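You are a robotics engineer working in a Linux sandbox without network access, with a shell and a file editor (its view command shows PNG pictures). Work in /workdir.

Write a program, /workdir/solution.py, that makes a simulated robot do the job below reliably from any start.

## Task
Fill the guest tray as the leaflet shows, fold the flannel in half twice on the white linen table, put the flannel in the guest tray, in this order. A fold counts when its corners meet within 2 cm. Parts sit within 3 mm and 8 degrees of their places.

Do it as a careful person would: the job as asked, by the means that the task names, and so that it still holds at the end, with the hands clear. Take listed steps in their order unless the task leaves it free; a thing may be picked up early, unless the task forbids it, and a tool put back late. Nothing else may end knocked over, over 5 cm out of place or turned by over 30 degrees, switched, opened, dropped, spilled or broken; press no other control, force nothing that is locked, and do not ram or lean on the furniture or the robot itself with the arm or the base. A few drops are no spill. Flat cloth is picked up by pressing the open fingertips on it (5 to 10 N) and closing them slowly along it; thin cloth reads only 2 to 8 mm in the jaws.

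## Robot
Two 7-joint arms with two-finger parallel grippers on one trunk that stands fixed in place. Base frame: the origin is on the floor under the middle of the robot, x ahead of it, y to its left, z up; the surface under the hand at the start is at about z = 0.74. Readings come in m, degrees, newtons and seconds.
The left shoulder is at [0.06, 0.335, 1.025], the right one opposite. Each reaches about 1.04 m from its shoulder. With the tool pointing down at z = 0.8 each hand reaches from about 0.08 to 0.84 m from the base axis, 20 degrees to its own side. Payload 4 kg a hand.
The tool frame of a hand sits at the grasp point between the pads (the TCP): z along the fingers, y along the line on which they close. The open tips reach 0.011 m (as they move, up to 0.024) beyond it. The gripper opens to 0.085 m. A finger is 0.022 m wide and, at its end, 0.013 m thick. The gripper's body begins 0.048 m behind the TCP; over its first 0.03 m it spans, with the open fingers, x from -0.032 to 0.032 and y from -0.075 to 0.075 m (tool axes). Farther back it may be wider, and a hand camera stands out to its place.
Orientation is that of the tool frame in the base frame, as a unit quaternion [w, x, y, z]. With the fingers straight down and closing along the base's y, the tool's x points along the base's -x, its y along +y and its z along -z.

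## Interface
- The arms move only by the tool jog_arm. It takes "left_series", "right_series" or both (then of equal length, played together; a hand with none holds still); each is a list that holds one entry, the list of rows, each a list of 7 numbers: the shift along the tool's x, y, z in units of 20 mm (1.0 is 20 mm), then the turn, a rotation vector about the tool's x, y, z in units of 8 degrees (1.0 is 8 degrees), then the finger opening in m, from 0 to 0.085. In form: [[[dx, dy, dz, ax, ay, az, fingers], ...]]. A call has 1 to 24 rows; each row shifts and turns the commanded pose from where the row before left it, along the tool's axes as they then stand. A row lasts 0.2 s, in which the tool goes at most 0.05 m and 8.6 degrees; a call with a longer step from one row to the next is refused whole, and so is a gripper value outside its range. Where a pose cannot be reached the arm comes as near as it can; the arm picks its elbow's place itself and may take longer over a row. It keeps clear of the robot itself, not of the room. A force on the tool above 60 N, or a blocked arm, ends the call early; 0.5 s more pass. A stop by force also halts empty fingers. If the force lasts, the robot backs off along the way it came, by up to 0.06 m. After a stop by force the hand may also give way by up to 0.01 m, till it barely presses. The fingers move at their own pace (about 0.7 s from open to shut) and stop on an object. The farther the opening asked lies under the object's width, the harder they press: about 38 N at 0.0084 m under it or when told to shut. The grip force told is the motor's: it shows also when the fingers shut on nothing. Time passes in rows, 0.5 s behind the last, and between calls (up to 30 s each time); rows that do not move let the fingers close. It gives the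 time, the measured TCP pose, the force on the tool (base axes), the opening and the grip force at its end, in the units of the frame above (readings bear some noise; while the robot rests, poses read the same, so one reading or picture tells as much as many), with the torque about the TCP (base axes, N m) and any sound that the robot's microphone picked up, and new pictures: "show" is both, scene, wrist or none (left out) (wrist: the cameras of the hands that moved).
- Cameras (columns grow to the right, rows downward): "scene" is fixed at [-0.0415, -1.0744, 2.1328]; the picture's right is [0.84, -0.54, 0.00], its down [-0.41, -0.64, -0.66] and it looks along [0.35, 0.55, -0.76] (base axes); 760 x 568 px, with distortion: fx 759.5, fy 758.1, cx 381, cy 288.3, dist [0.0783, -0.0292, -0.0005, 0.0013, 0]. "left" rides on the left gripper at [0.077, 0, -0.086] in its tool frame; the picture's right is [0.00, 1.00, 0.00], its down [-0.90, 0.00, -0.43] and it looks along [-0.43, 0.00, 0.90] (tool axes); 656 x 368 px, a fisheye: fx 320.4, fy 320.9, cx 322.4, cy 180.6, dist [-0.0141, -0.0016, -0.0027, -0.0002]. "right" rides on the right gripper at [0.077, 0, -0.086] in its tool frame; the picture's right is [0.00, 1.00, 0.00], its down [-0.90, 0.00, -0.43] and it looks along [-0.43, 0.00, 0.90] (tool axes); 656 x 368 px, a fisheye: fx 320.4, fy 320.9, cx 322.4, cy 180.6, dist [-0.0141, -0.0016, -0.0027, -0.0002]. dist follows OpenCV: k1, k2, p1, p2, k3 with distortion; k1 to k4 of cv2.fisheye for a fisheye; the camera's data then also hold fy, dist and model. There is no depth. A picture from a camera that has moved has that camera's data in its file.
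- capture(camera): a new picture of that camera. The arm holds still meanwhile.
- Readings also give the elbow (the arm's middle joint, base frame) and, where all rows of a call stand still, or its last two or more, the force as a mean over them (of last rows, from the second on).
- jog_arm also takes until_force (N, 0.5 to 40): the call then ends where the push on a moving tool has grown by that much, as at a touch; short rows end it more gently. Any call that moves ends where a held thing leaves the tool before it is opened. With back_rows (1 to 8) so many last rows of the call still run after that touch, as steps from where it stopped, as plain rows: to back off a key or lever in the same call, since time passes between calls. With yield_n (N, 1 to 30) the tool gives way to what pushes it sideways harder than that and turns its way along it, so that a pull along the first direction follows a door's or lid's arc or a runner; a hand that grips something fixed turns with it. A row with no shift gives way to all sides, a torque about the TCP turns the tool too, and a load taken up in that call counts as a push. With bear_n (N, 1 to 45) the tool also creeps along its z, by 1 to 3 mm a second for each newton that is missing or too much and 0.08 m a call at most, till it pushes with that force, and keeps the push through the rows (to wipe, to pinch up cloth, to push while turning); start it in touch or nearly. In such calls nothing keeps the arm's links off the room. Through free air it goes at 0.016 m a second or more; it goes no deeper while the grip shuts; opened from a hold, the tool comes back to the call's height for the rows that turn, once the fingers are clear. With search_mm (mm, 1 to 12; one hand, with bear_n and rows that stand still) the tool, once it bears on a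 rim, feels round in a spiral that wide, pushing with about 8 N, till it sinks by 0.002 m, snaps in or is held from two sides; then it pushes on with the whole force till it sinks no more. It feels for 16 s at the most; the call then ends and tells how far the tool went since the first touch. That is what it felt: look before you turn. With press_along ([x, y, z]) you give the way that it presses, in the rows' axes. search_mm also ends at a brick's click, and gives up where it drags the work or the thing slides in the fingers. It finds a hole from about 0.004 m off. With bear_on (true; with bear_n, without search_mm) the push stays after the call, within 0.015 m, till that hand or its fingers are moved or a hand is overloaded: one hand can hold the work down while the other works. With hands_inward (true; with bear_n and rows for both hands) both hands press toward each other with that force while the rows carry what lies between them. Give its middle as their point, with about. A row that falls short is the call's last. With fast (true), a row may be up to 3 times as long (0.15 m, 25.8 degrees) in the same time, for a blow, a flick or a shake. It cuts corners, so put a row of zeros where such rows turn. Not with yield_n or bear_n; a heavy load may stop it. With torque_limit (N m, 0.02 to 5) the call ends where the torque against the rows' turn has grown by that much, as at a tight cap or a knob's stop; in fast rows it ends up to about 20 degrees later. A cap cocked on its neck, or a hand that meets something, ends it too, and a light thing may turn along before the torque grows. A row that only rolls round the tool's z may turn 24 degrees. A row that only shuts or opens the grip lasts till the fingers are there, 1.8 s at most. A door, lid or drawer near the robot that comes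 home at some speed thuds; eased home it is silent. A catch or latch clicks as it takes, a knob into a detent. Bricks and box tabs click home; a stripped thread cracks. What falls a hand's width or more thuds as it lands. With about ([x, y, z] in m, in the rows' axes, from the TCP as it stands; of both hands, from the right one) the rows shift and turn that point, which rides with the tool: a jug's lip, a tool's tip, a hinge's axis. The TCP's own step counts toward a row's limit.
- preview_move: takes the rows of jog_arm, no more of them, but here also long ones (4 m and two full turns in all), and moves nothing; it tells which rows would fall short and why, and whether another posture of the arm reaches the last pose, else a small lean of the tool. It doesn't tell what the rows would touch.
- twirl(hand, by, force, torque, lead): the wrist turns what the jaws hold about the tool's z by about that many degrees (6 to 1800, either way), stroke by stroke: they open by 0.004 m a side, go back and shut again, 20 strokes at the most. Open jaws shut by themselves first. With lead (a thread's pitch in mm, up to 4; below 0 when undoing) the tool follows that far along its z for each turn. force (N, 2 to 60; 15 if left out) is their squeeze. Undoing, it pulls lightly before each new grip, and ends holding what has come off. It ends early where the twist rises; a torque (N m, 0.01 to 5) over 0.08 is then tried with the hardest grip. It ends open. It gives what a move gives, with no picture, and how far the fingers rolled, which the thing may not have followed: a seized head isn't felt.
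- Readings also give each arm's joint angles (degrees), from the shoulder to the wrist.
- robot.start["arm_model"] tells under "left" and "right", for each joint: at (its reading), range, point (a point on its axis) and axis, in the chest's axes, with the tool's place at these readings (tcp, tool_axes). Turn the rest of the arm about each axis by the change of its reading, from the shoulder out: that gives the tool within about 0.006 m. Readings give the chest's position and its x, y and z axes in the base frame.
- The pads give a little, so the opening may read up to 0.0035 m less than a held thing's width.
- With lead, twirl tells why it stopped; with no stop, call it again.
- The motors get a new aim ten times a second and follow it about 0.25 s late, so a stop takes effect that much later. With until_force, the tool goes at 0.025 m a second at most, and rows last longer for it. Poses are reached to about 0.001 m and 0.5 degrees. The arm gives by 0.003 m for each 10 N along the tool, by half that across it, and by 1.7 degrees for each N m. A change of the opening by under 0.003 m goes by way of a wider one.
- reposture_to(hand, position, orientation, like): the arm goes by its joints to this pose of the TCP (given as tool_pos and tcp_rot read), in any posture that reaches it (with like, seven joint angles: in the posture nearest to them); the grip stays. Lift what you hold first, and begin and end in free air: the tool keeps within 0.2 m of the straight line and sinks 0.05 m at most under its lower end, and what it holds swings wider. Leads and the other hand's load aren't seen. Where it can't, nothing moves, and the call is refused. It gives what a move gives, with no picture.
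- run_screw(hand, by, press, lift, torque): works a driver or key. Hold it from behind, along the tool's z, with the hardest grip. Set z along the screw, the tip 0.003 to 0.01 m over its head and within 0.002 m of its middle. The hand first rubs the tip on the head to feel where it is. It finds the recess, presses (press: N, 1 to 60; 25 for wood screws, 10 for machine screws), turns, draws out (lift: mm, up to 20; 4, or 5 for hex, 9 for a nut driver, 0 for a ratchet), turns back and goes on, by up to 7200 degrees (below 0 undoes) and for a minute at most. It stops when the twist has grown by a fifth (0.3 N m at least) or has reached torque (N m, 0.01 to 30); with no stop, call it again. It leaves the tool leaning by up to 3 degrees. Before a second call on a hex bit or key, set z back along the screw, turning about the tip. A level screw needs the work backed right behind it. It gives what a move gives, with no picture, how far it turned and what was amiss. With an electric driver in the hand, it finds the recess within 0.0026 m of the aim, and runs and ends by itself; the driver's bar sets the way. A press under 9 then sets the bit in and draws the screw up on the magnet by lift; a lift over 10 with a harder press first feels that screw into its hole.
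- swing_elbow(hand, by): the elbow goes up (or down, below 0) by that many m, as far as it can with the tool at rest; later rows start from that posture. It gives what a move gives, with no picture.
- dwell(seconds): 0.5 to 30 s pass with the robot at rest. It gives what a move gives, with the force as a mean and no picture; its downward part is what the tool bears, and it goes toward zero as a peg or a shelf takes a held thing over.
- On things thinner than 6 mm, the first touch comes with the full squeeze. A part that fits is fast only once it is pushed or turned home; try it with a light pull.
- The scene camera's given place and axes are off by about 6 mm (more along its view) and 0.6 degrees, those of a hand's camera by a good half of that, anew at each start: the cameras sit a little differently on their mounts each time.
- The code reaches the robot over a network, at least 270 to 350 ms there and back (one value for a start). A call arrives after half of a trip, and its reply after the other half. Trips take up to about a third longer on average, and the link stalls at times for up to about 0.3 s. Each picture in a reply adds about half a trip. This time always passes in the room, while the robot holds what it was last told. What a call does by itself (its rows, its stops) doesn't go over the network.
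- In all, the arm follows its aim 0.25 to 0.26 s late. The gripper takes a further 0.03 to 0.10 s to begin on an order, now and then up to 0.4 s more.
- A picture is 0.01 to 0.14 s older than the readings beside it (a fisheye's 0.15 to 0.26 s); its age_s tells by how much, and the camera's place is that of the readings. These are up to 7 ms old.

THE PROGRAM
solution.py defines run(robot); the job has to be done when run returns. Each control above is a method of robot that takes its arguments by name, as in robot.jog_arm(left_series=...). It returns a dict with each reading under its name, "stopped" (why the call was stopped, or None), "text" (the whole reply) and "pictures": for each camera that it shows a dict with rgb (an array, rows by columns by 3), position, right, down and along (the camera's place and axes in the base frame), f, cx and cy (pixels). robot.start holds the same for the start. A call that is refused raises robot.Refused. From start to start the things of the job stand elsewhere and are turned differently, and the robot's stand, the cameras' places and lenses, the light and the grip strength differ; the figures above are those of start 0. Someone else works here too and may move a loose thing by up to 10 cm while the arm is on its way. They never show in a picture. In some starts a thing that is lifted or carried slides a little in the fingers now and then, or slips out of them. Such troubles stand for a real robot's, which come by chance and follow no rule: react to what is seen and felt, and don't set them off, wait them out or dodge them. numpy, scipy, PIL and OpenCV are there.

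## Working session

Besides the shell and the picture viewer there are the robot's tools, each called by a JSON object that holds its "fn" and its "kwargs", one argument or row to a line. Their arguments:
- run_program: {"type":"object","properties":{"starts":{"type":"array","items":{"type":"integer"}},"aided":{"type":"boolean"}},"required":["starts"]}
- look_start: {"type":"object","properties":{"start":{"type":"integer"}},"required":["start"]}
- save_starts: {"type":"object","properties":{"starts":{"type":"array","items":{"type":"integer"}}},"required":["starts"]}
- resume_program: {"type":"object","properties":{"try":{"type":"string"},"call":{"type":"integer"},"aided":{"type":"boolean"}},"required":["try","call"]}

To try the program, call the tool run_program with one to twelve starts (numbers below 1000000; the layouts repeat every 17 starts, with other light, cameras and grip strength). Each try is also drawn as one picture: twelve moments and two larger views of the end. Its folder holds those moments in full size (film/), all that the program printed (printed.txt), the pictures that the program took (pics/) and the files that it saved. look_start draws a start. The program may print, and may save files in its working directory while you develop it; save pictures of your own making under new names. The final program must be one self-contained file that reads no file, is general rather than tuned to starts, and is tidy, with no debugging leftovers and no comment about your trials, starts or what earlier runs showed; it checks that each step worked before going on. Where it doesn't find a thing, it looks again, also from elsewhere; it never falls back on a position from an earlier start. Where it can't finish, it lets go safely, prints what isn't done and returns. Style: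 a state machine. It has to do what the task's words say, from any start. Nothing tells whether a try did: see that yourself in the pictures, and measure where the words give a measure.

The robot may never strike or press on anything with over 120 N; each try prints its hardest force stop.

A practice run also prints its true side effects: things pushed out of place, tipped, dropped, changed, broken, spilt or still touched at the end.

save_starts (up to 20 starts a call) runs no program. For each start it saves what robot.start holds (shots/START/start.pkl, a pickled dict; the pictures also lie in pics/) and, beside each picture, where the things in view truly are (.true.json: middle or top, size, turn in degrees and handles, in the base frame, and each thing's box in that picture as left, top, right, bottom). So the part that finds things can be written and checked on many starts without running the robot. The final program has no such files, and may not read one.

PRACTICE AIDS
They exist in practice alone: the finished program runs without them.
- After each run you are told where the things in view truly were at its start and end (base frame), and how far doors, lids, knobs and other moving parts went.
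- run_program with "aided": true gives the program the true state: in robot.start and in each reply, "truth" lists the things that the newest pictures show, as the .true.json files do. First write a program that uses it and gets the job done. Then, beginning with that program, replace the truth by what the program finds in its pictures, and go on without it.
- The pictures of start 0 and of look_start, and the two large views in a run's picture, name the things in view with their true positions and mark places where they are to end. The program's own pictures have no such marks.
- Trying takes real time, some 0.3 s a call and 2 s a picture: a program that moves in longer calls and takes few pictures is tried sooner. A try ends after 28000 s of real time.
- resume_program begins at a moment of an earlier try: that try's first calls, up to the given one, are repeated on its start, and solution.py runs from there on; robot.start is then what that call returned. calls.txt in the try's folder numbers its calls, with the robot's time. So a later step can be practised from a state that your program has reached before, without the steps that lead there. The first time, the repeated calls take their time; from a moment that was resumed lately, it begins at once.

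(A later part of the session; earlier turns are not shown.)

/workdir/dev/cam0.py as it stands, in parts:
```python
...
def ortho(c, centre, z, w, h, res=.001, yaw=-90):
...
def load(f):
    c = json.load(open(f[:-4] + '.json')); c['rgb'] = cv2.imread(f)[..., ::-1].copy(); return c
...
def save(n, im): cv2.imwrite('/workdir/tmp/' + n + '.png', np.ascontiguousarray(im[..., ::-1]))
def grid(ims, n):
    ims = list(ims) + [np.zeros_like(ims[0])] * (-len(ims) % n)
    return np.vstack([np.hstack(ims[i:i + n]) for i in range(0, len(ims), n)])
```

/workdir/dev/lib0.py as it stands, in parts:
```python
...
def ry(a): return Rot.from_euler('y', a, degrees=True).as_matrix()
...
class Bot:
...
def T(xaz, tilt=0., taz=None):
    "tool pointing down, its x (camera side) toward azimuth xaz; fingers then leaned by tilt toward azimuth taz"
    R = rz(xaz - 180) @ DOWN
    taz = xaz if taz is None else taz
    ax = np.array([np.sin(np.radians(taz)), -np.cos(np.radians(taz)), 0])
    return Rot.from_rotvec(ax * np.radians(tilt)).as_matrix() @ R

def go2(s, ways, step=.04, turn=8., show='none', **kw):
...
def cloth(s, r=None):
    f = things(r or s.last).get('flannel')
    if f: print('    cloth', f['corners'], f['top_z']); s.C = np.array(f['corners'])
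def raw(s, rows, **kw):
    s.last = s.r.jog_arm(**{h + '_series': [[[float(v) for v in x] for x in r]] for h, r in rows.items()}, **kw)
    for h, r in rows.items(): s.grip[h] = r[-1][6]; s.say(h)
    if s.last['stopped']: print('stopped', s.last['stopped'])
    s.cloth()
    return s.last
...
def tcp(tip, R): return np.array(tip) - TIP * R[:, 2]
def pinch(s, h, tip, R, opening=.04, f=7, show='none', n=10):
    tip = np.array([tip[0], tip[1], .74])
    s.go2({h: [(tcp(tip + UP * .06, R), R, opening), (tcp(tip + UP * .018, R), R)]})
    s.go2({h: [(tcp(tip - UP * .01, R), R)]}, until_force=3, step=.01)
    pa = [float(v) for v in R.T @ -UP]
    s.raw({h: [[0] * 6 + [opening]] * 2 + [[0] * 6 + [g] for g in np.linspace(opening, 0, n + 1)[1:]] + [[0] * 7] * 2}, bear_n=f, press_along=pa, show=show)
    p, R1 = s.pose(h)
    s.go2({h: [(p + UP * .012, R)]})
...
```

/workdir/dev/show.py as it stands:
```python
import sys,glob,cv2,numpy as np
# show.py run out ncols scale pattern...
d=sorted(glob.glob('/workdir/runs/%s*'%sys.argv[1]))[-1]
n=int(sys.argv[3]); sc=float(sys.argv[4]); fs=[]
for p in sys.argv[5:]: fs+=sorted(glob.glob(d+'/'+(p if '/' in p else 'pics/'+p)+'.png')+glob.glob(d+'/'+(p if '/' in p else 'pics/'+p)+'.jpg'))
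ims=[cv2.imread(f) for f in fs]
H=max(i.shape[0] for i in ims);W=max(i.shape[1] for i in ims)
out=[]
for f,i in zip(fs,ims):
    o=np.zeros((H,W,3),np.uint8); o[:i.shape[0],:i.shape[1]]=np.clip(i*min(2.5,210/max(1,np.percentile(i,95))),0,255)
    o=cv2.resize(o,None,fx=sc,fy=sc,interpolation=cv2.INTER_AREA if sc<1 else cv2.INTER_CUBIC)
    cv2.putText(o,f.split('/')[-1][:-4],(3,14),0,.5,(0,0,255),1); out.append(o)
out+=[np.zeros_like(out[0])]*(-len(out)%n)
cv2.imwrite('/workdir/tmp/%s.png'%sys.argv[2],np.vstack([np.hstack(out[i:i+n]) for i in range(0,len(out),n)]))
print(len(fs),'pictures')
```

```bash
cd /workdir; python3 dev/show.py 006 a 4 0.6 '0*_scene'; python3 dev/show.py 006 b 3 .8 '0[01][1-9]_left' '0[12]0_left' '0[01][1-9]_right' '02[1-9]_[lr]*'; cut -c1-170 runs/006*/printed.txt | head -24
```

```text
11 pictures
10 pictures
    cloth [[0.542, 0.413, 0.743], [0.566, 0.153, 0.743], [0.729, 0.196, 0.743], [0.605, 0.393, 0.745]] 0.795
t 8.6 left at [0.5194 0.42   0.8998] err [-0.6  0.  -0.2] rot 0.3 F [-0.2, -0.4, 0.1] gap 0.0401 gf 0 q [  5  31  24  96 -15  57 -55]
t 8.6 right at [0.5191 0.1    0.8998] err [-0.9  0.  -0.2] rot 0.3 F [0.0, -0.8, -1.1] gap 0.0406 gf 0 q [ 13  54 -48  67  22  61  55]
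    cloth [[0.542, 0.413, 0.743], [0.566, 0.153, 0.743], [0.729, 0.196, 0.743], [0.605, 0.393, 0.745]] 0.795
t 10.5 right at [0.5717 0.1613 0.7812] err [-0.1 -0.4  0.6] rot 0.2 F [-0.4, 0.4, 0.3] gap 0.0406 gf 0 q [ 22  71 -43  49  24  60  59]
    cloth [[0.542, 0.413, 0.743], [0.566, 0.153, 0.743], [0.729, 0.196, 0.743], [0.605, 0.393, 0.745]] 0.795
stopped stopped in row 3 (right hand): the force on the tool changed by as much as was asked; the commanded pose now lies on the row's line, as far along as the tool got
t 12.3 right at [0.5726 0.1619 0.7675] err [ 0.8  0.2 14.9] rot 0.3 F [0.0, -0.3, 1.2] gap 0.0407 gf 0 q [ 22  72 -42  49  25  59  59]
    cloth [[0.542, 0.413, 0.743], [0.566, 0.153, 0.743], [0.729, 0.196, 0.743], [0.605, 0.393, 0.745]] 0.795
t 16.0 right at [0.5741 0.1628 0.7678]  F [0.7, 1.3, 8.5] gap 0.0039 gf 18 q [ 22  72 -42  49  25  59  59]
    cloth [[0.542, 0.411, 0.743], [0.576, 0.158, 0.744], [0.731, 0.196, 0.743], [0.604, 0.392, 0.745]] 0.794
t 17.4 right at [0.5726 0.1623 0.7741] err [-1.5 -0.5 -5.7] rot 0.8 F [-0.5, -0.1, 0.5] gap 0.0036 gf 18 q [ 23  72 -42  47  24  61  59]
    cloth [[0.541, 0.41, 0.743], [0.574, 0.157, 0.75], [0.731, 0.196, 0.743], [0.604, 0.392, 0.745]] 0.794
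t 19.2 left at [0.5462 0.3951 0.782 ] err [-0.6  1.2  0. ] rot 0.2 F [0.5, -0.1, 0.3] gap 0.0401 gf 0 q [  4  44  20  97 -21  42 -55]
    cloth [[0.541, 0.41, 0.743], [0.574, 0.157, 0.75], [0.731, 0.196, 0.743], [0.604, 0.392, 0.745]] 0.794
stopped stopped in row 3 (left hand): the force on the tool changed by as much as was asked; the commanded pose now lies on the row's line, as far along as the tool got
t 21.1 left at [0.5477 0.3942 0.7662] err [ 0.9  0.3 12.2] rot 0.3 F [-1.0, 0.6, 0.9] gap 0.0404 gf 0 q [  5  46  19  97 -21  40 -55]
    cloth [[0.542, 0.41, 0.743], [0.574, 0.157, 0.75], [0.731, 0.196, 0.743], [0.605, 0.392, 0.743]] 0.794
t 26.7 left at [0.5491 0.3935 0.7675]  F [2.0, 0.1, 7.8] gap 0.0038 gf 26 q [  4  46  19  97 -21  40 -54]
    cloth [[0.553, 0.412, 0.751], [0.574, 0.157, 0.75], [0.731, 0.196, 0.743], [0.59, 0.393, 0.743]] 0.796
t 27.9 left at [0.5465 0.3939 0.7747] err [-2.6  0.4 -4.8] rot 0.3 F [-0.1, -0.5, -0.1] gap 0.0038 gf 25 q [  5  45  20  97 -21  42 -55]
    cloth [[0.55, 0.413, 0.759], [0.574, 0.157, 0.75], [0.731, 0.196, 0.743], [0.571, 0.403, 0.75]] 0.796
t 29.9 right at [0.5597 0.1718 0.8727] err [-0.3  0.   0.1] rot 0.3 F [0.3, 1.0, -1.1] gap 0.0036 gf 17 q [ 24  60 -38  54  21  60  40]
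t 29.9 left at [0.5602 0.4201 0.8747] err [0.2 0.1 0.7] rot 0.3 F [-0.4, -1.7, 0.1] gap 0.0038 gf 26 q [  5  38  26  89 -19  58 -64]
```

View /workdir/tmp/a.png

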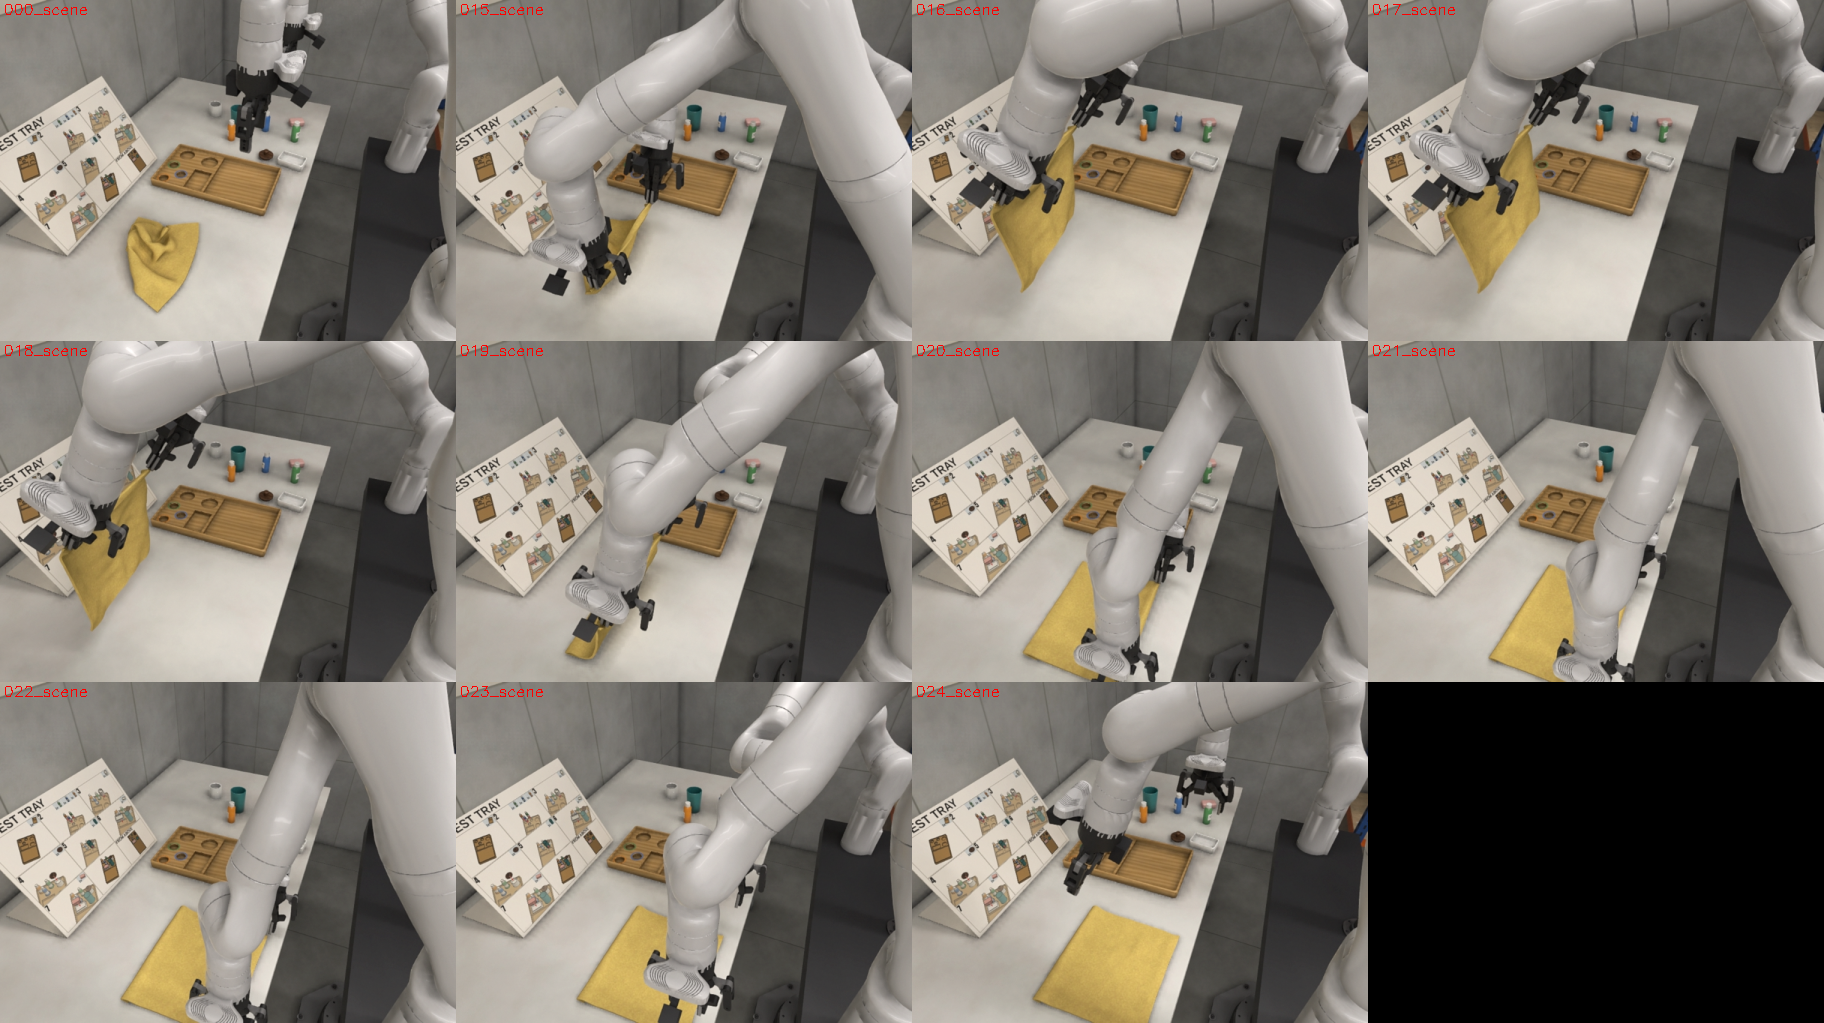

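View /workdir/tmp/b.png

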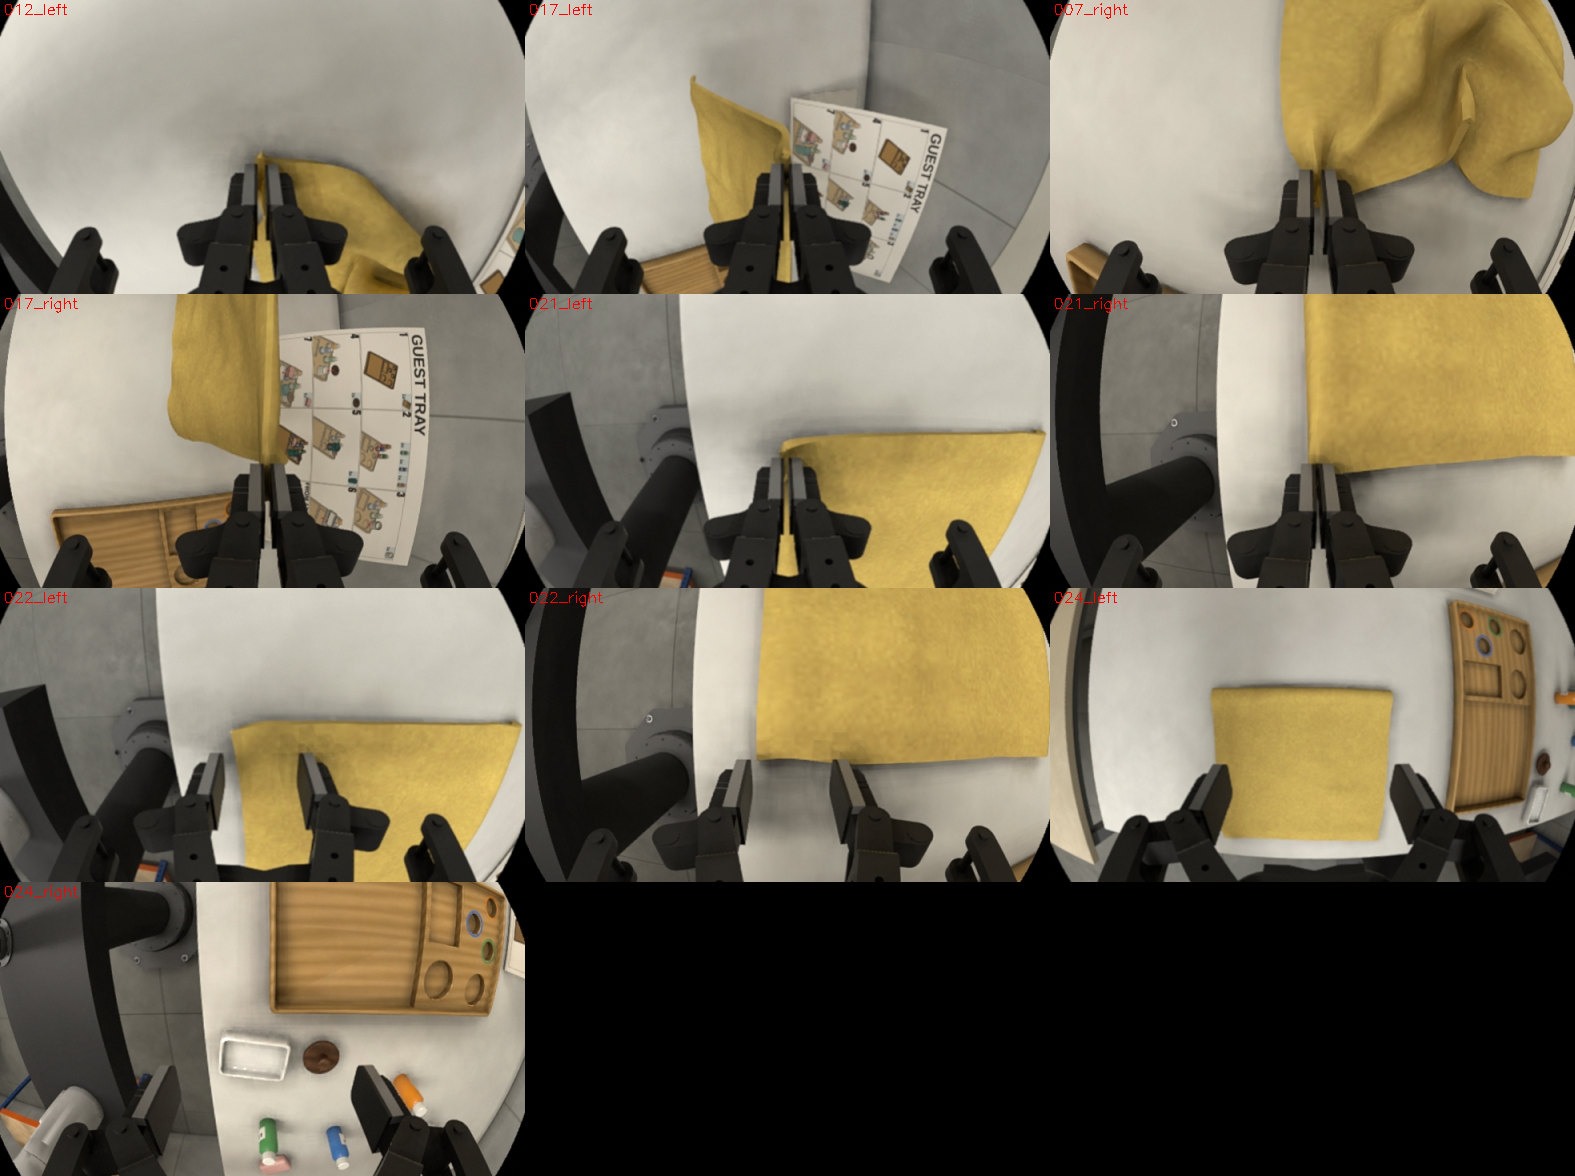

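```bash
cd /workdir; cat > tmp/v2.py <<'E'
import sys; sys.path.insert(0,'/workdir/dev')
from cam0 import *
a,_=ortho(load('runs/006_start14/pics/024_left.png'),np.array([.49,.31]),.745,.36,.36,.0006)
s=load('runs/006_start14/pics/024_scene.png')['rgb'][320:560,190:480]
s=cv2.resize(s,(725,600),interpolation=cv2.INTER_CUBIC)
s2=load('runs/006_start14/pics/017_scene.png')['rgb'][190:500,100:320]
s2=cv2.resize(s2,(426,600),interpolation=cv2.INTER_CUBIC)
save('a',np.hstack([a,s,s2]))
E
python3 tmp/v2.py; cut -c1-170 runs/006*/printed.txt | sed -n 25,34p
```

```text
    cloth [[0.56, 0.439, 0.859], [0.56, 0.167, 0.849], [0.741, 0.206, 0.746], [0.584, 0.43, 0.819]] 0.859
t 33.2 right at [0.6082 0.1713 1.0783] err [-0.5 -0.5 -1.2] rot 0.4 F [-0.1, 2.1, -0.6] gap 0.0033 gf 16 q [ 31  40 -30  59  33  53  34]
t 33.2 left at [0.6079 0.4189 1.0801] err [-0.1 -1.1 -0.7] rot 0.2 F [0.3, -1.8, -0.2] gap 0.0026 gf 26 q [  8  14  26  92 -20  47 -63]
    cloth [[0.613, 0.441, 0.854], [0.621, 0.166, 1.057], [0.66, 0.186, 0.823], [0.629, 0.44, 1.039]] 1.067
t 34.4 right at [0.6076 0.1696 1.0808] err [-1.1  2.8  1.3] rot 0.3 F [0.6, 4.2, 0.6] gap 0.0030 gf 15 q [ 30  40 -30  58  33  53  34]
t 34.4 left at [0.6079 0.4232 1.0812] err [-0.1 -1.8  0.4] rot 0.4 F [-0.6, -3.4, -0.7] gap 0.0026 gf 26 q [  7  14  26  92 -21  48 -62]
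    cloth [[0.61, 0.444, 0.857], [0.62, 0.165, 1.06], [0.62, 0.165, 1.06], [0.629, 0.443, 1.042]] 1.068
t 36.3 right at [0.6477 0.167  1.0604] err [-1.   0.2  0.9] rot 0.5 F [-0.7, 6.0, 0.0] gap 0.0030 gf 16 q [ 28  45 -32  54  34  53  38]
t 36.3 left at [0.6481 0.423  1.0604] err [ 0.1 -2.  -0.4] rot 0.2 F [0.2, -5.4, 0.2] gap 0.0026 gf 26 q [  6  20  25  88 -23  46 -62]
    cloth [[0.656, 0.443, 1.047], [0.66, 0.162, 1.039], [0.697, 0.184, 0.804], [0.67, 0.444, 0.803]] 1.047
```

View /workdir/tmp/a.png

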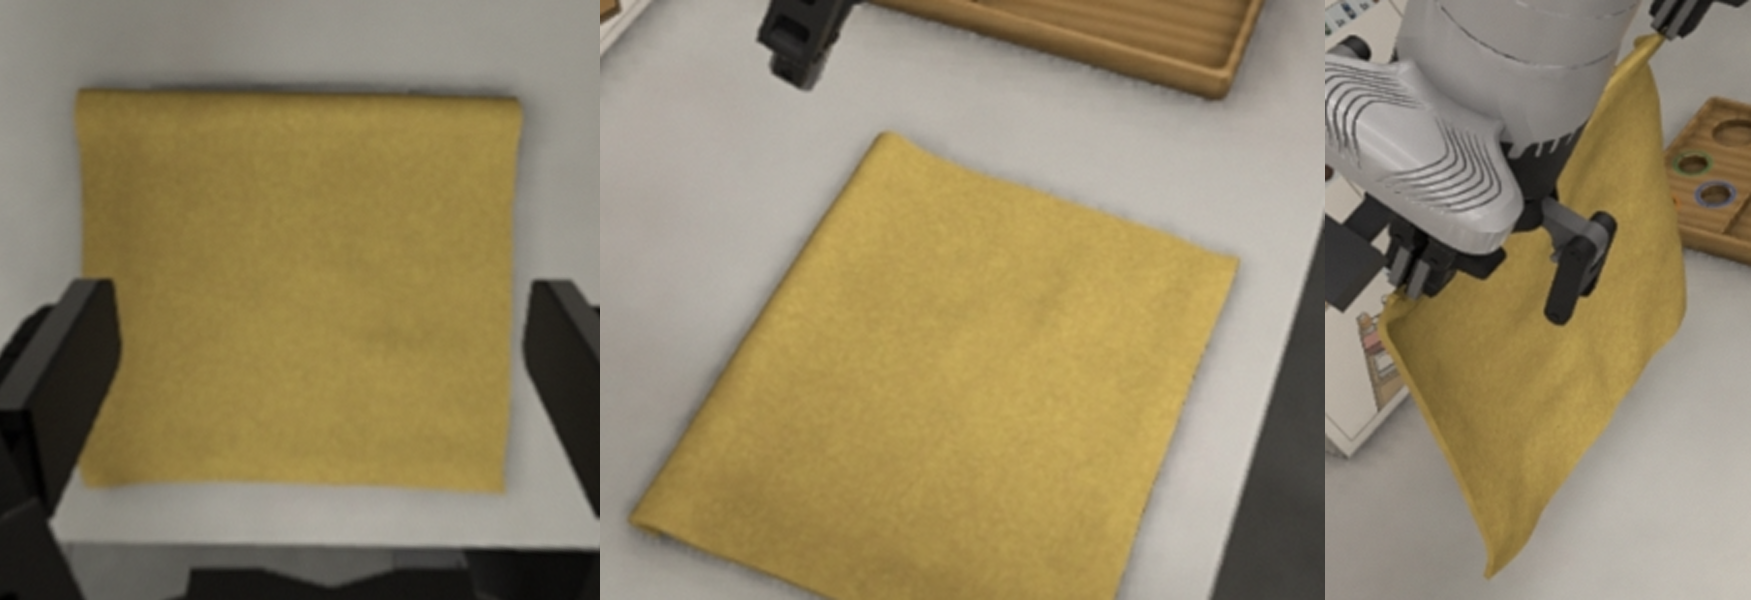

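```bash
cd /workdir; cat runs/006*/calls.txt | tr '\n' ';'; cat dev/lib0.py - > solution.py <<'E'

def run(robot):
    b = Bot(robot); b.grip = {'left': 0., 'right': 0.}
    yc = .30; w = .12
    RR, RL = T(90, 20), T(90)
    def both(x, z, pitch=0, w=w):
        rr, rl = ry(-pitch) @ RR, ry(-pitch) @ RL
        return {'right': [(tcp([x, yc - w, z], rr), rr)], 'left': [(tcp([x, yc + w, z], rl), rl)]}
    b.go2(both(.55, 1.07, 15), step=.02, show='scene')
    for i in range(3):
        robot.dwell(seconds=1.5); b.cloth(robot.capture(camera='right'))
    b.go2(both(.30, 1.04, 0), step=.03, show='scene')
    b.go2(both(.30, .80, 0), step=.03, show='both')
    b.go2(both(.36, .77, 0), step=.02, show='scene')
    b.go2(both(.55, .76, 0), step=.02, show='scene')
    b.go2(both(.64, .755, 0), step=.02, show='both')
    b.raw({'left': [[0] * 6 + [.04]] * 3, 'right': [[0] * 6 + [.04]] * 3}, show='both')
    b.go2(both(.64, .80, 10), step=.02)
    b.go2({'left': [([.54, .30, 1.0], T(0, 20), .085)], 'right': [([.4, -.1, .95], T(90), .085)]}, show='both')
E
```

```text
1 5.5 s jog_arm;2 8.6 s jog_arm;3 10.5 s jog_arm;4 12.3 s jog_arm;5 16.0 s jog_arm;6 17.4 s jog_arm;7 19.2 s jog_arm;8 21.1 s jog_arm;9 26.7 s jog_arm;10 27.9 s jog_arm;11 29.9 s jog_arm;12 33.2 s jog_arm;13 34.4 s jog_arm;14 36.3 s jog_arm;15 39.9 s jog_arm;16 42.7 s jog_arm;17 44.3 s jog_arm;18 48.1 s jog_arm;19 50.7 s jog_arm;20 54.1 s jog_arm;
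```

{"fn": "resume_program", "kwargs": {
  "try": "006_start14",
  "call": 12,
  "aided": true
}}

```text
start 14: the program ran to its end; ended at 63 s after 15 calls; force stops 0; side effects: none; picture: runs/007_start14/film.png
truly, at the start (base frame, m): guest tray middle [0.588, -0.033, 0.754], turned -90.0 degrees; guest soap dish middle [0.39, -0.198, 0.753], turned -8.0 degrees; guest soap middle [0.428, -0.448, 0.751], turned -154.0 degrees; rinsing tumbler middle [0.63, -0.338, 0.783], turned -85.0 degrees; cotton pad jar middle [0.748, -0.402, 0.763], turned 24.0 degrees; jar lid middle [0.48, -0.204, 0.755], turned -6.0 degrees; small shampoo bottle middle [0.627, -0.259, 0.78], turned 81.0 degrees; small conditioner bottle middle [0.528, -0.364, 0.78], turned 97.0 degrees; small lotion bottle middle [0.412, -0.337, 0.78], turned -82.0 degrees; flannel middle [0.63, 0.277, 0.755]; white linen table top [0.685, 0.05, 0.74], turned 90.0 degrees; guest tray top [0.507, -0.034, 0.746], turned -90.0 degrees
truly, at the end (base frame, m): guest tray middle [0.588, -0.033, 0.754], turned -90.0 degrees; guest soap dish middle [0.39, -0.198, 0.753], turned -8.0 degrees; guest soap middle [0.428, -0.448, 0.751], turned -154.0 degrees; rinsing tumbler middle [0.63, -0.338, 0.783], turned -85.0 degrees; cotton pad jar middle [0.748, -0.402, 0.763], turned 24.0 degrees; jar lid middle [0.48, -0.204, 0.755], turned -6.0 degrees; small shampoo bottle middle [0.627, -0.259, 0.78], turned 81.0 degrees; small conditioner bottle middle [0.528, -0.364, 0.78], turned 97.0 degrees; small lotion bottle middle [0.412, -0.337, 0.78], turned -82.0 degrees; flannel middle [0.539, 0.311, 0.743]; white linen table top [0.685, 0.05, 0.74], turned 90.0 degrees;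 guest tray top [0.507, -0.034, 0.746], turned -90.0 degrees; guest tray leaflet middle [0.911, 0.155, 0.873], turned -91.0 degrees
36 gf 17 q [ 39  43 -31 101  24  25  10]
t 47.6 left at [0.3001 0.4219 0.8233] err [ 0.1  1.9 -0.7] rot 0.6 F [1.7, -3.6, 0.2] gap 0.0026 gf 26 q [  0  20  26 139 -20  24 -47]
    cloth [[0.289, 0.442, 0.594], [0.298, 0.168, 0.797], [0.319, 0.183, 0.561], [0.308, 0.442, 0.795]] 0.808
t 49.9 right at [0.3598 0.1715 0.7929] err [-0.2 -0.3  0.3] rot 0.3 F [0.1, 1.2, 0.1] gap 0.0036 gf 18 q [ 34  49 -31  95  26  26  16]
t 49.9 left at [0.36   0.4199 0.7941] err [ 0.  -0.1  0.1] rot 0.2 F [-0.6, -1.1, -0.1] gap 0.0026 gf 26 q [ -1  29  21 131 -26  24 -46]
    cloth [[0.304, 0.44, 0.587], [0.32, 0.179, 0.638], [0.36, 0.167, 0.767], [0.362, 0.44, 0.764]] 0.778
t 52.9 right at [0.5504 0.1714 0.7812] err [ 0.4 -0.4 -1.4] rot 0.2 F [-0.6, 1.7, 0.6] gap 0.0036 gf 17 q [ 24  65 -37  61  24  48  38]
t 52.9 left at [0.5503 0.4199 0.7854] err [ 0.3 -0.1  1.4] rot 0.2 F [-0.8, -1.4, 0.1] gap 0.0026 gf 26 q [  5  45  24  96 -25  44 -59]
    cloth [[0.317, 0.44, 0.743], [0.322, 0.174, 0.743], [0.55, 0.167, 0.756], [0.552, 0.441, 0.755]] 0.769
t 55.0 right at [0.64   0.1718 0.7788] err [0.  0.  1.2] rot 0.2 F [-0.2, 2.0, -0.5] gap 0.0036 gf 17 q [ 26  76 -38  32  23  64  49]
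t 55.0 left at [0.6389 0.421  0.7793] err [-1.1  1.   0.3] rot 0.4 F [-0.6, -2.1, 0.7] gap 0.0026 gf 26 q [  4  54  25  75 -25  56 -64]
    cloth [[0.405, 0.44, 0.743], [0.411, 0.173, 0.743], [0.64, 0.167, 0.753], [0.638, 0.442, 0.749]] 0.764
t 57.3 left at [0.6388 0.4213 0.7794]  F [0.1, 0.1, 0.4] gap 0.0403 gf 0 q [  4  54  25  75 -24  56 -65]
t 57.3 right at [0.6405 0.1711 0.7787]  F [0.3, -0.1, -0.2] gap 0.0402 gf 0 q [ 26  76 -38  33  23  64  49]
    cloth [[0.405, 0.44, 0.743], [0.412, 0.173, 0.743], [0.671, 0.193, 0.764], [0.651, 0.448, 0.745]] 0.764
t 59.4 right at [0.635  0.1722 0.8226] err [-1.1  0.4  0.4] rot 0.3 F [0.9, 0.1, -0.3] gap 0.0402 gf 0 q [ 25  65 -35  51  27  50  42]
t 59.4 left at [0.6362 0.4194 0.8234] err [ 0.4 -0.6 -0.2] rot 0.1 F [0.1, 0.6, -0.3] gap 0.0403 gf 0 q [  4  45  23  87 -27  44 -60]
    cloth [[0.405, 0.44, 0.743], [0.412, 0.173, 0.743], [0.677, 0.185, 0.748], [0.651, 0.448, 0.745]] 0.758
t 62.7 left at [0.5386 0.3022 1.0005] err [-1.4  2.2  0.5] rot 0.5 F [-0.2, -0.1, -0.5] gap 0.0855 gf 0 q [  9  13   7 105  -1  42  -2]
t 62.7 right at [ 0.4001 -0.1     0.9499] err [ 0.1  0.  -0.1] rot 0.5 F [-0.2, -0.4, -0.1] gap 0.0852 gf 0 q [  5  25 -41 101  18  61  38]
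    cloth [[0.405, 0.44, 0.743], [0.412, 0.173, 0.743], [0.677, 0.185, 0.748], [0.651, 0.448, 0.745]] 0.758
```

```bash
cd /workdir; ls runs; ls runs/007*/pics | grep png | tr '\n' ' '; python3 dev/show.py 007 a 4 0.6 '0*_scene' ;  cut -c1-170 runs/007*/printed.txt | head -24
```

```text
002_start8
003_start0
004_start14
005_start14
006_start14
007_start14
017_scene.png 018_scene.png 020_right.png 023_right.png 025_right.png 026_scene.png 027_left.png 027_right.png 027_scene.png 028_scene.png 029_scene.png 030_left.png 030_right.png 030_scene.png 031_left.png 031_right.png 031_scene.png 033_left.png 033_right.png 033_scene.png 9 pictures
t 33.0 right at [0.5439 0.172  1.0916] err [-0.3  0.2 -0.2] rot 0.7 F [-0.7, 1.3, -0.3] gap 0.0036 gf 17 q [ 30  41 -36  50  25  70  35]
t 33.0 left at [0.5437 0.4206 1.0932] err [-0.1  0.6  0. ] rot 0.3 F [-0.2, -1.3, -0.9] gap 0.0026 gf 26 q [  9  14  29  85 -12  68 -68]
    cloth [[0.538, 0.442, 0.867], [0.551, 0.167, 1.068], [0.551, 0.167, 1.068], [0.558, 0.44, 1.069]] 1.077
    cloth [[0.536, 0.441, 0.867], [0.551, 0.167, 1.068], [0.562, 0.179, 1.046], [0.559, 0.44, 1.069]] 1.077
    cloth [[0.538, 0.441, 0.867], [0.551, 0.167, 1.068], [0.569, 0.182, 0.831], [0.559, 0.44, 1.069]] 1.077
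    cloth [[0.538, 0.441, 0.867], [0.551, 0.167, 1.068], [0.568, 0.182, 0.83], [0.559, 0.44, 1.069]] 1.077
t 44.6 right at [0.2997 0.1712 1.0639] err [-0.3 -0.6  1.3] rot 0.4 F [0.1, 2.1, -0.4] gap 0.0036 gf 17 q [ 33  27 -42  79  12  62  18]
t 44.6 left at [0.2984 0.4195 1.0637] err [-1.6 -0.5 -0.3] rot 0.5 F [-0.2, -0.8, 0.6] gap 0.0026 gf 25 q [ 10  -9  26 110   4  77 -75]
    cloth [[0.272, 0.439, 0.836], [0.3, 0.167, 1.039], [0.3, 0.167, 1.039], [0.306, 0.44, 1.036]] 1.049
t 47.6 right at [0.2978 0.1724 0.8222] err [-2.2  0.6 -0.4] rot 0.5 F [-0.5, 3.6, -0.4] gap 0.0036 gf 17 q [ 39  43 -31 101  24  25  10]
t 47.6 left at [0.3001 0.4219 0.8233] err [ 0.1  1.9 -0.7] rot 0.6 F [1.7, -3.6, 0.2] gap 0.0026 gf 26 q [  0  20  26 139 -20  24 -47]
    cloth [[0.289, 0.442, 0.594], [0.298, 0.168, 0.797], [0.319, 0.183, 0.561], [0.308, 0.442, 0.795]] 0.808
t 49.9 right at [0.3598 0.1715 0.7929] err [-0.2 -0.3  0.3] rot 0.3 F [0.1, 1.2, 0.1] gap 0.0036 gf 18 q [ 34  49 -31  95  26  26  16]
t 49.9 left at [0.36   0.4199 0.7941] err [ 0.  -0.1  0.1] rot 0.2 F [-0.6, -1.1, -0.1] gap 0.0026 gf 26 q [ -1  29  21 131 -26  24 -46]
    cloth [[0.304, 0.44, 0.587], [0.32, 0.179, 0.638], [0.36, 0.167, 0.767], [0.362, 0.44, 0.764]] 0.778
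t 52.9 right at [0.5504 0.1714 0.7812] err [ 0.4 -0.4 -1.4] rot 0.2 F [-0.6, 1.7, 0.6] gap 0.0036 gf 17 q [ 24  65 -37  61  24  48  38]
t 52.9 left at [0.5503 0.4199 0.7854] err [ 0.3 -0.1  1.4] rot 0.2 F [-0.8, -1.4, 0.1] gap 0.0026 gf 26 q [  5  45  24  96 -25  44 -59]
    cloth [[0.317, 0.44, 0.743], [0.322, 0.174, 0.743], [0.55, 0.167, 0.756], [0.552, 0.441, 0.755]] 0.769
t 55.0 right at [0.64   0.1718 0.7788] err [0.  0.  1.2] rot 0.2 F [-0.2, 2.0, -0.5] gap 0.0036 gf 17 q [ 26  76 -38  32  23  64  49]
t 55.0 left at [0.6389 0.421  0.7793] err [-1.1  1.   0.3] rot 0.4 F [-0.6, -2.1, 0.7] gap 0.0026 gf 26 q [  4  54  25  75 -25  56 -64]
    cloth [[0.405, 0.44, 0.743], [0.411, 0.173, 0.743], [0.64, 0.167, 0.753], [0.638, 0.442, 0.749]] 0.764
t 57.3 left at [0.6388 0.4213 0.7794]  F [0.1, 0.1, 0.4] gap 0.0403 gf 0 q [  4  54  25  75 -24  56 -65]
t 57.3 right at [0.6405 0.1711 0.7787]  F [0.3, -0.1, -0.2] gap 0.0402 gf 0 q [ 26  76 -38  33  23  64  49]
    cloth [[0.405, 0.44, 0.743], [0.412, 0.173, 0.743], [0.671, 0.193, 0.764], [0.651, 0.448, 0.745]] 0.764
```

View /workdir/tmp/a.png

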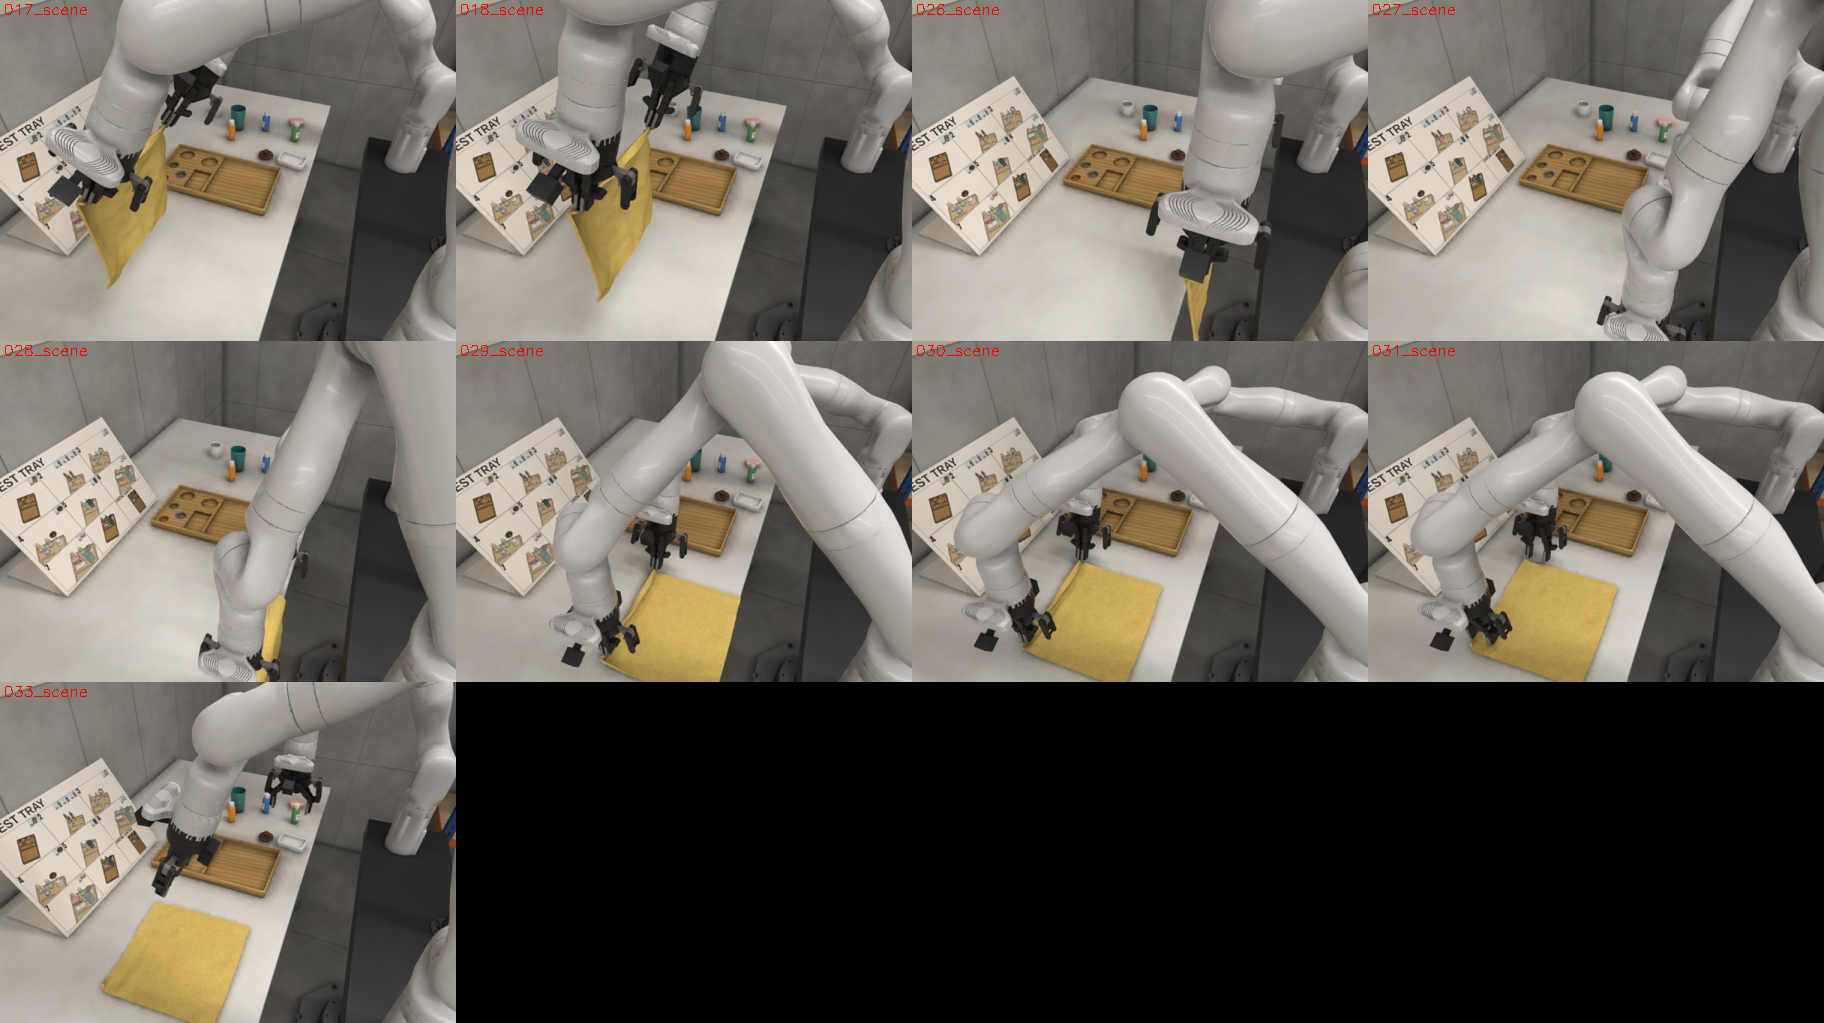

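```bash
cd /workdir; cat > tmp/v2.py <<'E'
import sys,glob; sys.path.insert(0,'/workdir/dev')
from cam0 import *
a,_=ortho(load('runs/007_start14/pics/033_left.png'),np.array([.54,.31]),.745,.36,.36,.0007)
ims=[load('runs/007_start14/pics/%s.png'%n)['rgb'][40:297,150:500] for n in ('030_left','031_left','030_right','031_right')]
save('a',np.hstack([a,grid(ims,2)]))
E
python3 tmp/v2.py
```

```text
(no output)
```

View /workdir/tmp/a.png

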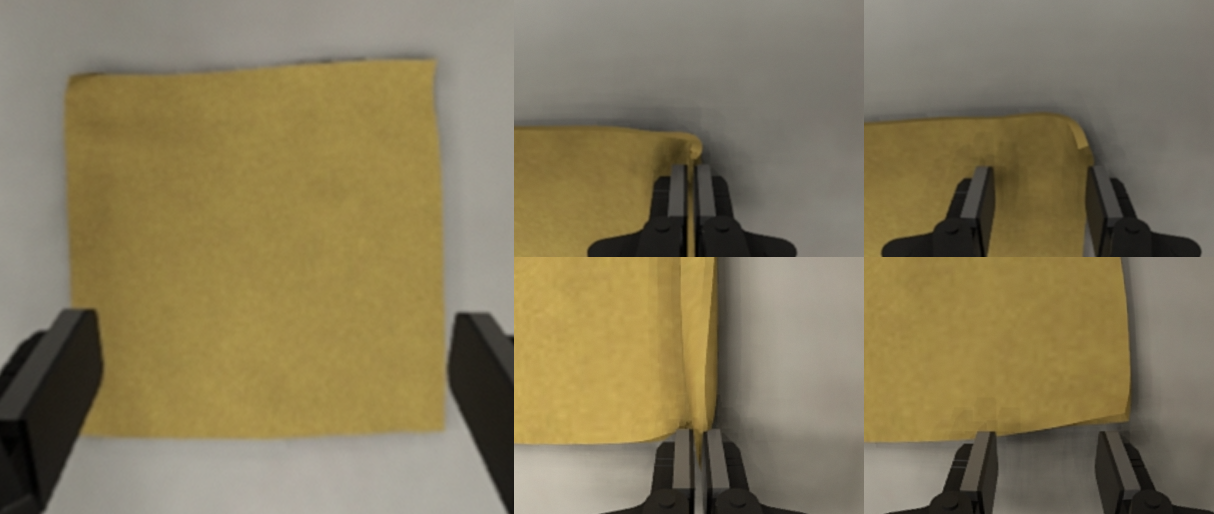

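```bash
cd /workdir; tail -2 runs/007*/calls.txt;  cat dev/lib0.py - > solution.py <<'E'

def run(robot):
    b = Bot(robot)
    R = T(90)
    x0, y0 = .408, .307
    b.go2({'left': [([.42, .30, .9], R, .04)]})
    b.pinch('left', [x0 - .003, y0], R, show='wrist')
    L = .267
    def at(u, z, pitch=0, g=None):
        r = ry(pitch) @ R
        return (tcp([x0 + u, y0, .74 + z], r), r) + (() if g is None else (g,))
    b.go2({'left': [at(.02, .04), at(.06, .08), at(.13, .10)]}, step=.02, show='both')
    b.go2({'left': [at(.20, .08), at(.245, .04)]}, step=.02, show='both')
    b.go2({'left': [at(.255, .015)]}, step=.01, show='both')
    b.go2({'left': [at(.265, .015, 0, .04), at(.275, .015, 0, .07), at(.285, .015, 0, .085), at(.285, .06, 0, .085)]}, step=.01, show='both')
    b.go2({'left': [([.58, .30, .95], T(0, 20), .085)]}, show='both')
E
```

```text
26 59.4 s jog_arm
27 62.7 s jog_arm
```

{"fn": "resume_program", "kwargs": {
  "try": "007_start14",
  "call": 27,
  "aided": true
}}

```text
start 14: the program ran to its end; ended at 91 s after 10 calls; force stops 0; side effects: none; picture: runs/008_start14/film.png
truly, at the start (base frame, m): guest tray middle [0.588, -0.033, 0.754], turned -90.0 degrees; guest soap dish middle [0.39, -0.198, 0.753], turned -8.0 degrees; guest soap middle [0.428, -0.448, 0.751], turned -154.0 degrees; rinsing tumbler middle [0.63, -0.338, 0.783], turned -85.0 degrees; cotton pad jar middle [0.748, -0.402, 0.763], turned 24.0 degrees; jar lid middle [0.48, -0.204, 0.755], turned -6.0 degrees; small shampoo bottle middle [0.627, -0.259, 0.78], turned 81.0 degrees; small conditioner bottle middle [0.528, -0.364, 0.78], turned 97.0 degrees; small lotion bottle middle [0.412, -0.337, 0.78], turned -82.0 degrees; flannel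 middle [0.63, 0.277, 0.755]; white linen table top [0.685, 0.05, 0.74], turned 90.0 degrees; guest tray top [0.507, -0.034, 0.746], turned -90.0 degrees
truly, at the end (base frame, m): guest tray middle [0.588, -0.033, 0.754], turned -90.0 degrees; guest soap dish middle [0.39, -0.198, 0.753], turned -8.0 degrees; guest soap middle [0.428, -0.448, 0.751], turned -154.0 degrees; rinsing tumbler middle [0.63, -0.338, 0.783], turned -85.0 degrees; cotton pad jar middle [0.748, -0.402, 0.763], turned 24.0 degrees; jar lid middle [0.48, -0.204, 0.755], turned -6.0 degrees; small shampoo bottle middle [0.627, -0.259, 0.78], turned 81.0 degrees; small conditioner bottle middle [0.528, -0.364, 0.78], turned 97.0 degrees; small lotion bottle middle [0.412, -0.337, 0.78], turned -82.0 degrees; flannel middle [0.603, 0.311, 0.747]; white linen table top [0.685, 0.05, 0.74], turned 90.0 degrees; guest tray top [0.507, -0.034, 0.746], turned -90.0 degrees; guest tray leaflet middle [0.911, 0.155, 0.873], turned -91.0 degrees
] rot 0.3 F [-0.5, 1.3, 0.7] gap 0.0398 gf 0 q [ 22  19  22 115  -9  48 -84]
    cloth [[0.405, 0.44, 0.743], [0.413, 0.174, 0.743], [0.677, 0.185, 0.748], [0.65, 0.448, 0.746]] 0.758
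t 68.0 left at [0.4053 0.3069 0.7807] err [ 0.3 -0.1 -1.3] rot 0.3 F [0.6, -0.4, 0.1] gap 0.0398 gf 0 q [ 14  33  14 126 -20  24 -74]
    cloth [[0.405, 0.44, 0.743], [0.413, 0.174, 0.743], [0.677, 0.185, 0.748], [0.65, 0.448, 0.746]] 0.758
stopped stopped in row 3 (left hand): the force on the tool changed by as much as was asked; the commanded pose now lies on the row's line, as far along as the tool got
t 69.8 left at [0.406  0.3068 0.7658] err [ 1.  -0.2 11.8] rot 0.5 F [-0.4, 0.1, 1.8] gap 0.0404 gf 0 q [ 13  35  12 126 -21  21 -72]
    cloth [[0.405, 0.44, 0.743], [0.413, 0.174, 0.743], [0.677, 0.185, 0.748], [0.65, 0.448, 0.746]] 0.758
t 75.6 left at [0.4076 0.3061 0.7704]  F [0.5, -1.3, 9.5] gap 0.0039 gf 26 q [ 13  34  13 126 -21  22 -73]
    cloth [[0.397, 0.438, 0.743], [0.407, 0.173, 0.743], [0.67, 0.186, 0.748], [0.646, 0.446, 0.746]] 0.759
t 76.8 left at [0.4055 0.3068 0.7783] err [-2.1  0.7 -4.1] rot 0.5 F [0.0, 0.6, -0.5] gap 0.0028 gf 26 q [ 15  33  15 125 -20  24 -74]
    cloth [[0.392, 0.438, 0.743], [0.398, 0.175, 0.743], [0.662, 0.184, 0.748], [0.642, 0.444, 0.746]] 0.76
t 79.4 left at [0.5392 0.3067 0.8638] err [ 1.2 -0.3 -0.2] rot 0.2 F [0.3, 0.4, -1.4] gap 0.0028 gf 26 q [ 16  35  21  96 -15  52 -80]
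    cloth [[0.49, 0.428, 0.773], [0.486, 0.189, 0.756], [0.662, 0.184, 0.748], [0.642, 0.444, 0.746]] 0.846
t 82.2 left at [0.6522 0.3067 0.804 ] err [-0.8 -0.3  0. ] rot 0.4 F [0.0, -0.5, 0.4] gap 0.0028 gf 26 q [ 12  52  19  72 -18  58 -80]
    cloth [[0.529, 0.435, 0.747], [0.533, 0.179, 0.743], [0.665, 0.179, 0.748], [0.652, 0.441, 0.757]] 0.786
t 84.1 left at [0.6637 0.3064 0.78  ] err [ 0.7 -0.6  1. ] rot 0.2 F [0.5, -0.1, 0.9] gap 0.0028 gf 26 q [ 11  56  19  70 -19  57 -80]
    cloth [[0.53, 0.431, 0.748], [0.538, 0.179, 0.743], [0.671, 0.179, 0.746], [0.652, 0.442, 0.757]] 0.77
t 86.8 left at [0.6919 0.3073 0.8228] err [-1.1  0.3 -1.2] rot 0.3 F [-1.0, 0.1, -0.6] gap 0.0852 gf 0 q [ 11  56  20  60 -18  67 -82]
    cloth [[0.53, 0.431, 0.747], [0.54, 0.178, 0.743], [0.673, 0.18, 0.748], [0.652, 0.442, 0.757]] 0.77
t 90.4 left at [0.5801 0.2995 0.951 ] err [ 0.1 -0.5  1. ] rot 0.2 F [0.9, 0.3, 0.1] gap 0.0852 gf 0 q [  3  22  -1 102   3  37  -6]
    cloth [[0.53, 0.431, 0.747], [0.54, 0.178, 0.743], [0.673, 0.18, 0.748], [0.652, 0.442, 0.757]] 0.77
```

```bash
cd /workdir;  python3 dev/show.py 008 a 4 0.7 '0*_scene' '0*_left'
```

```text
13 pictures
```

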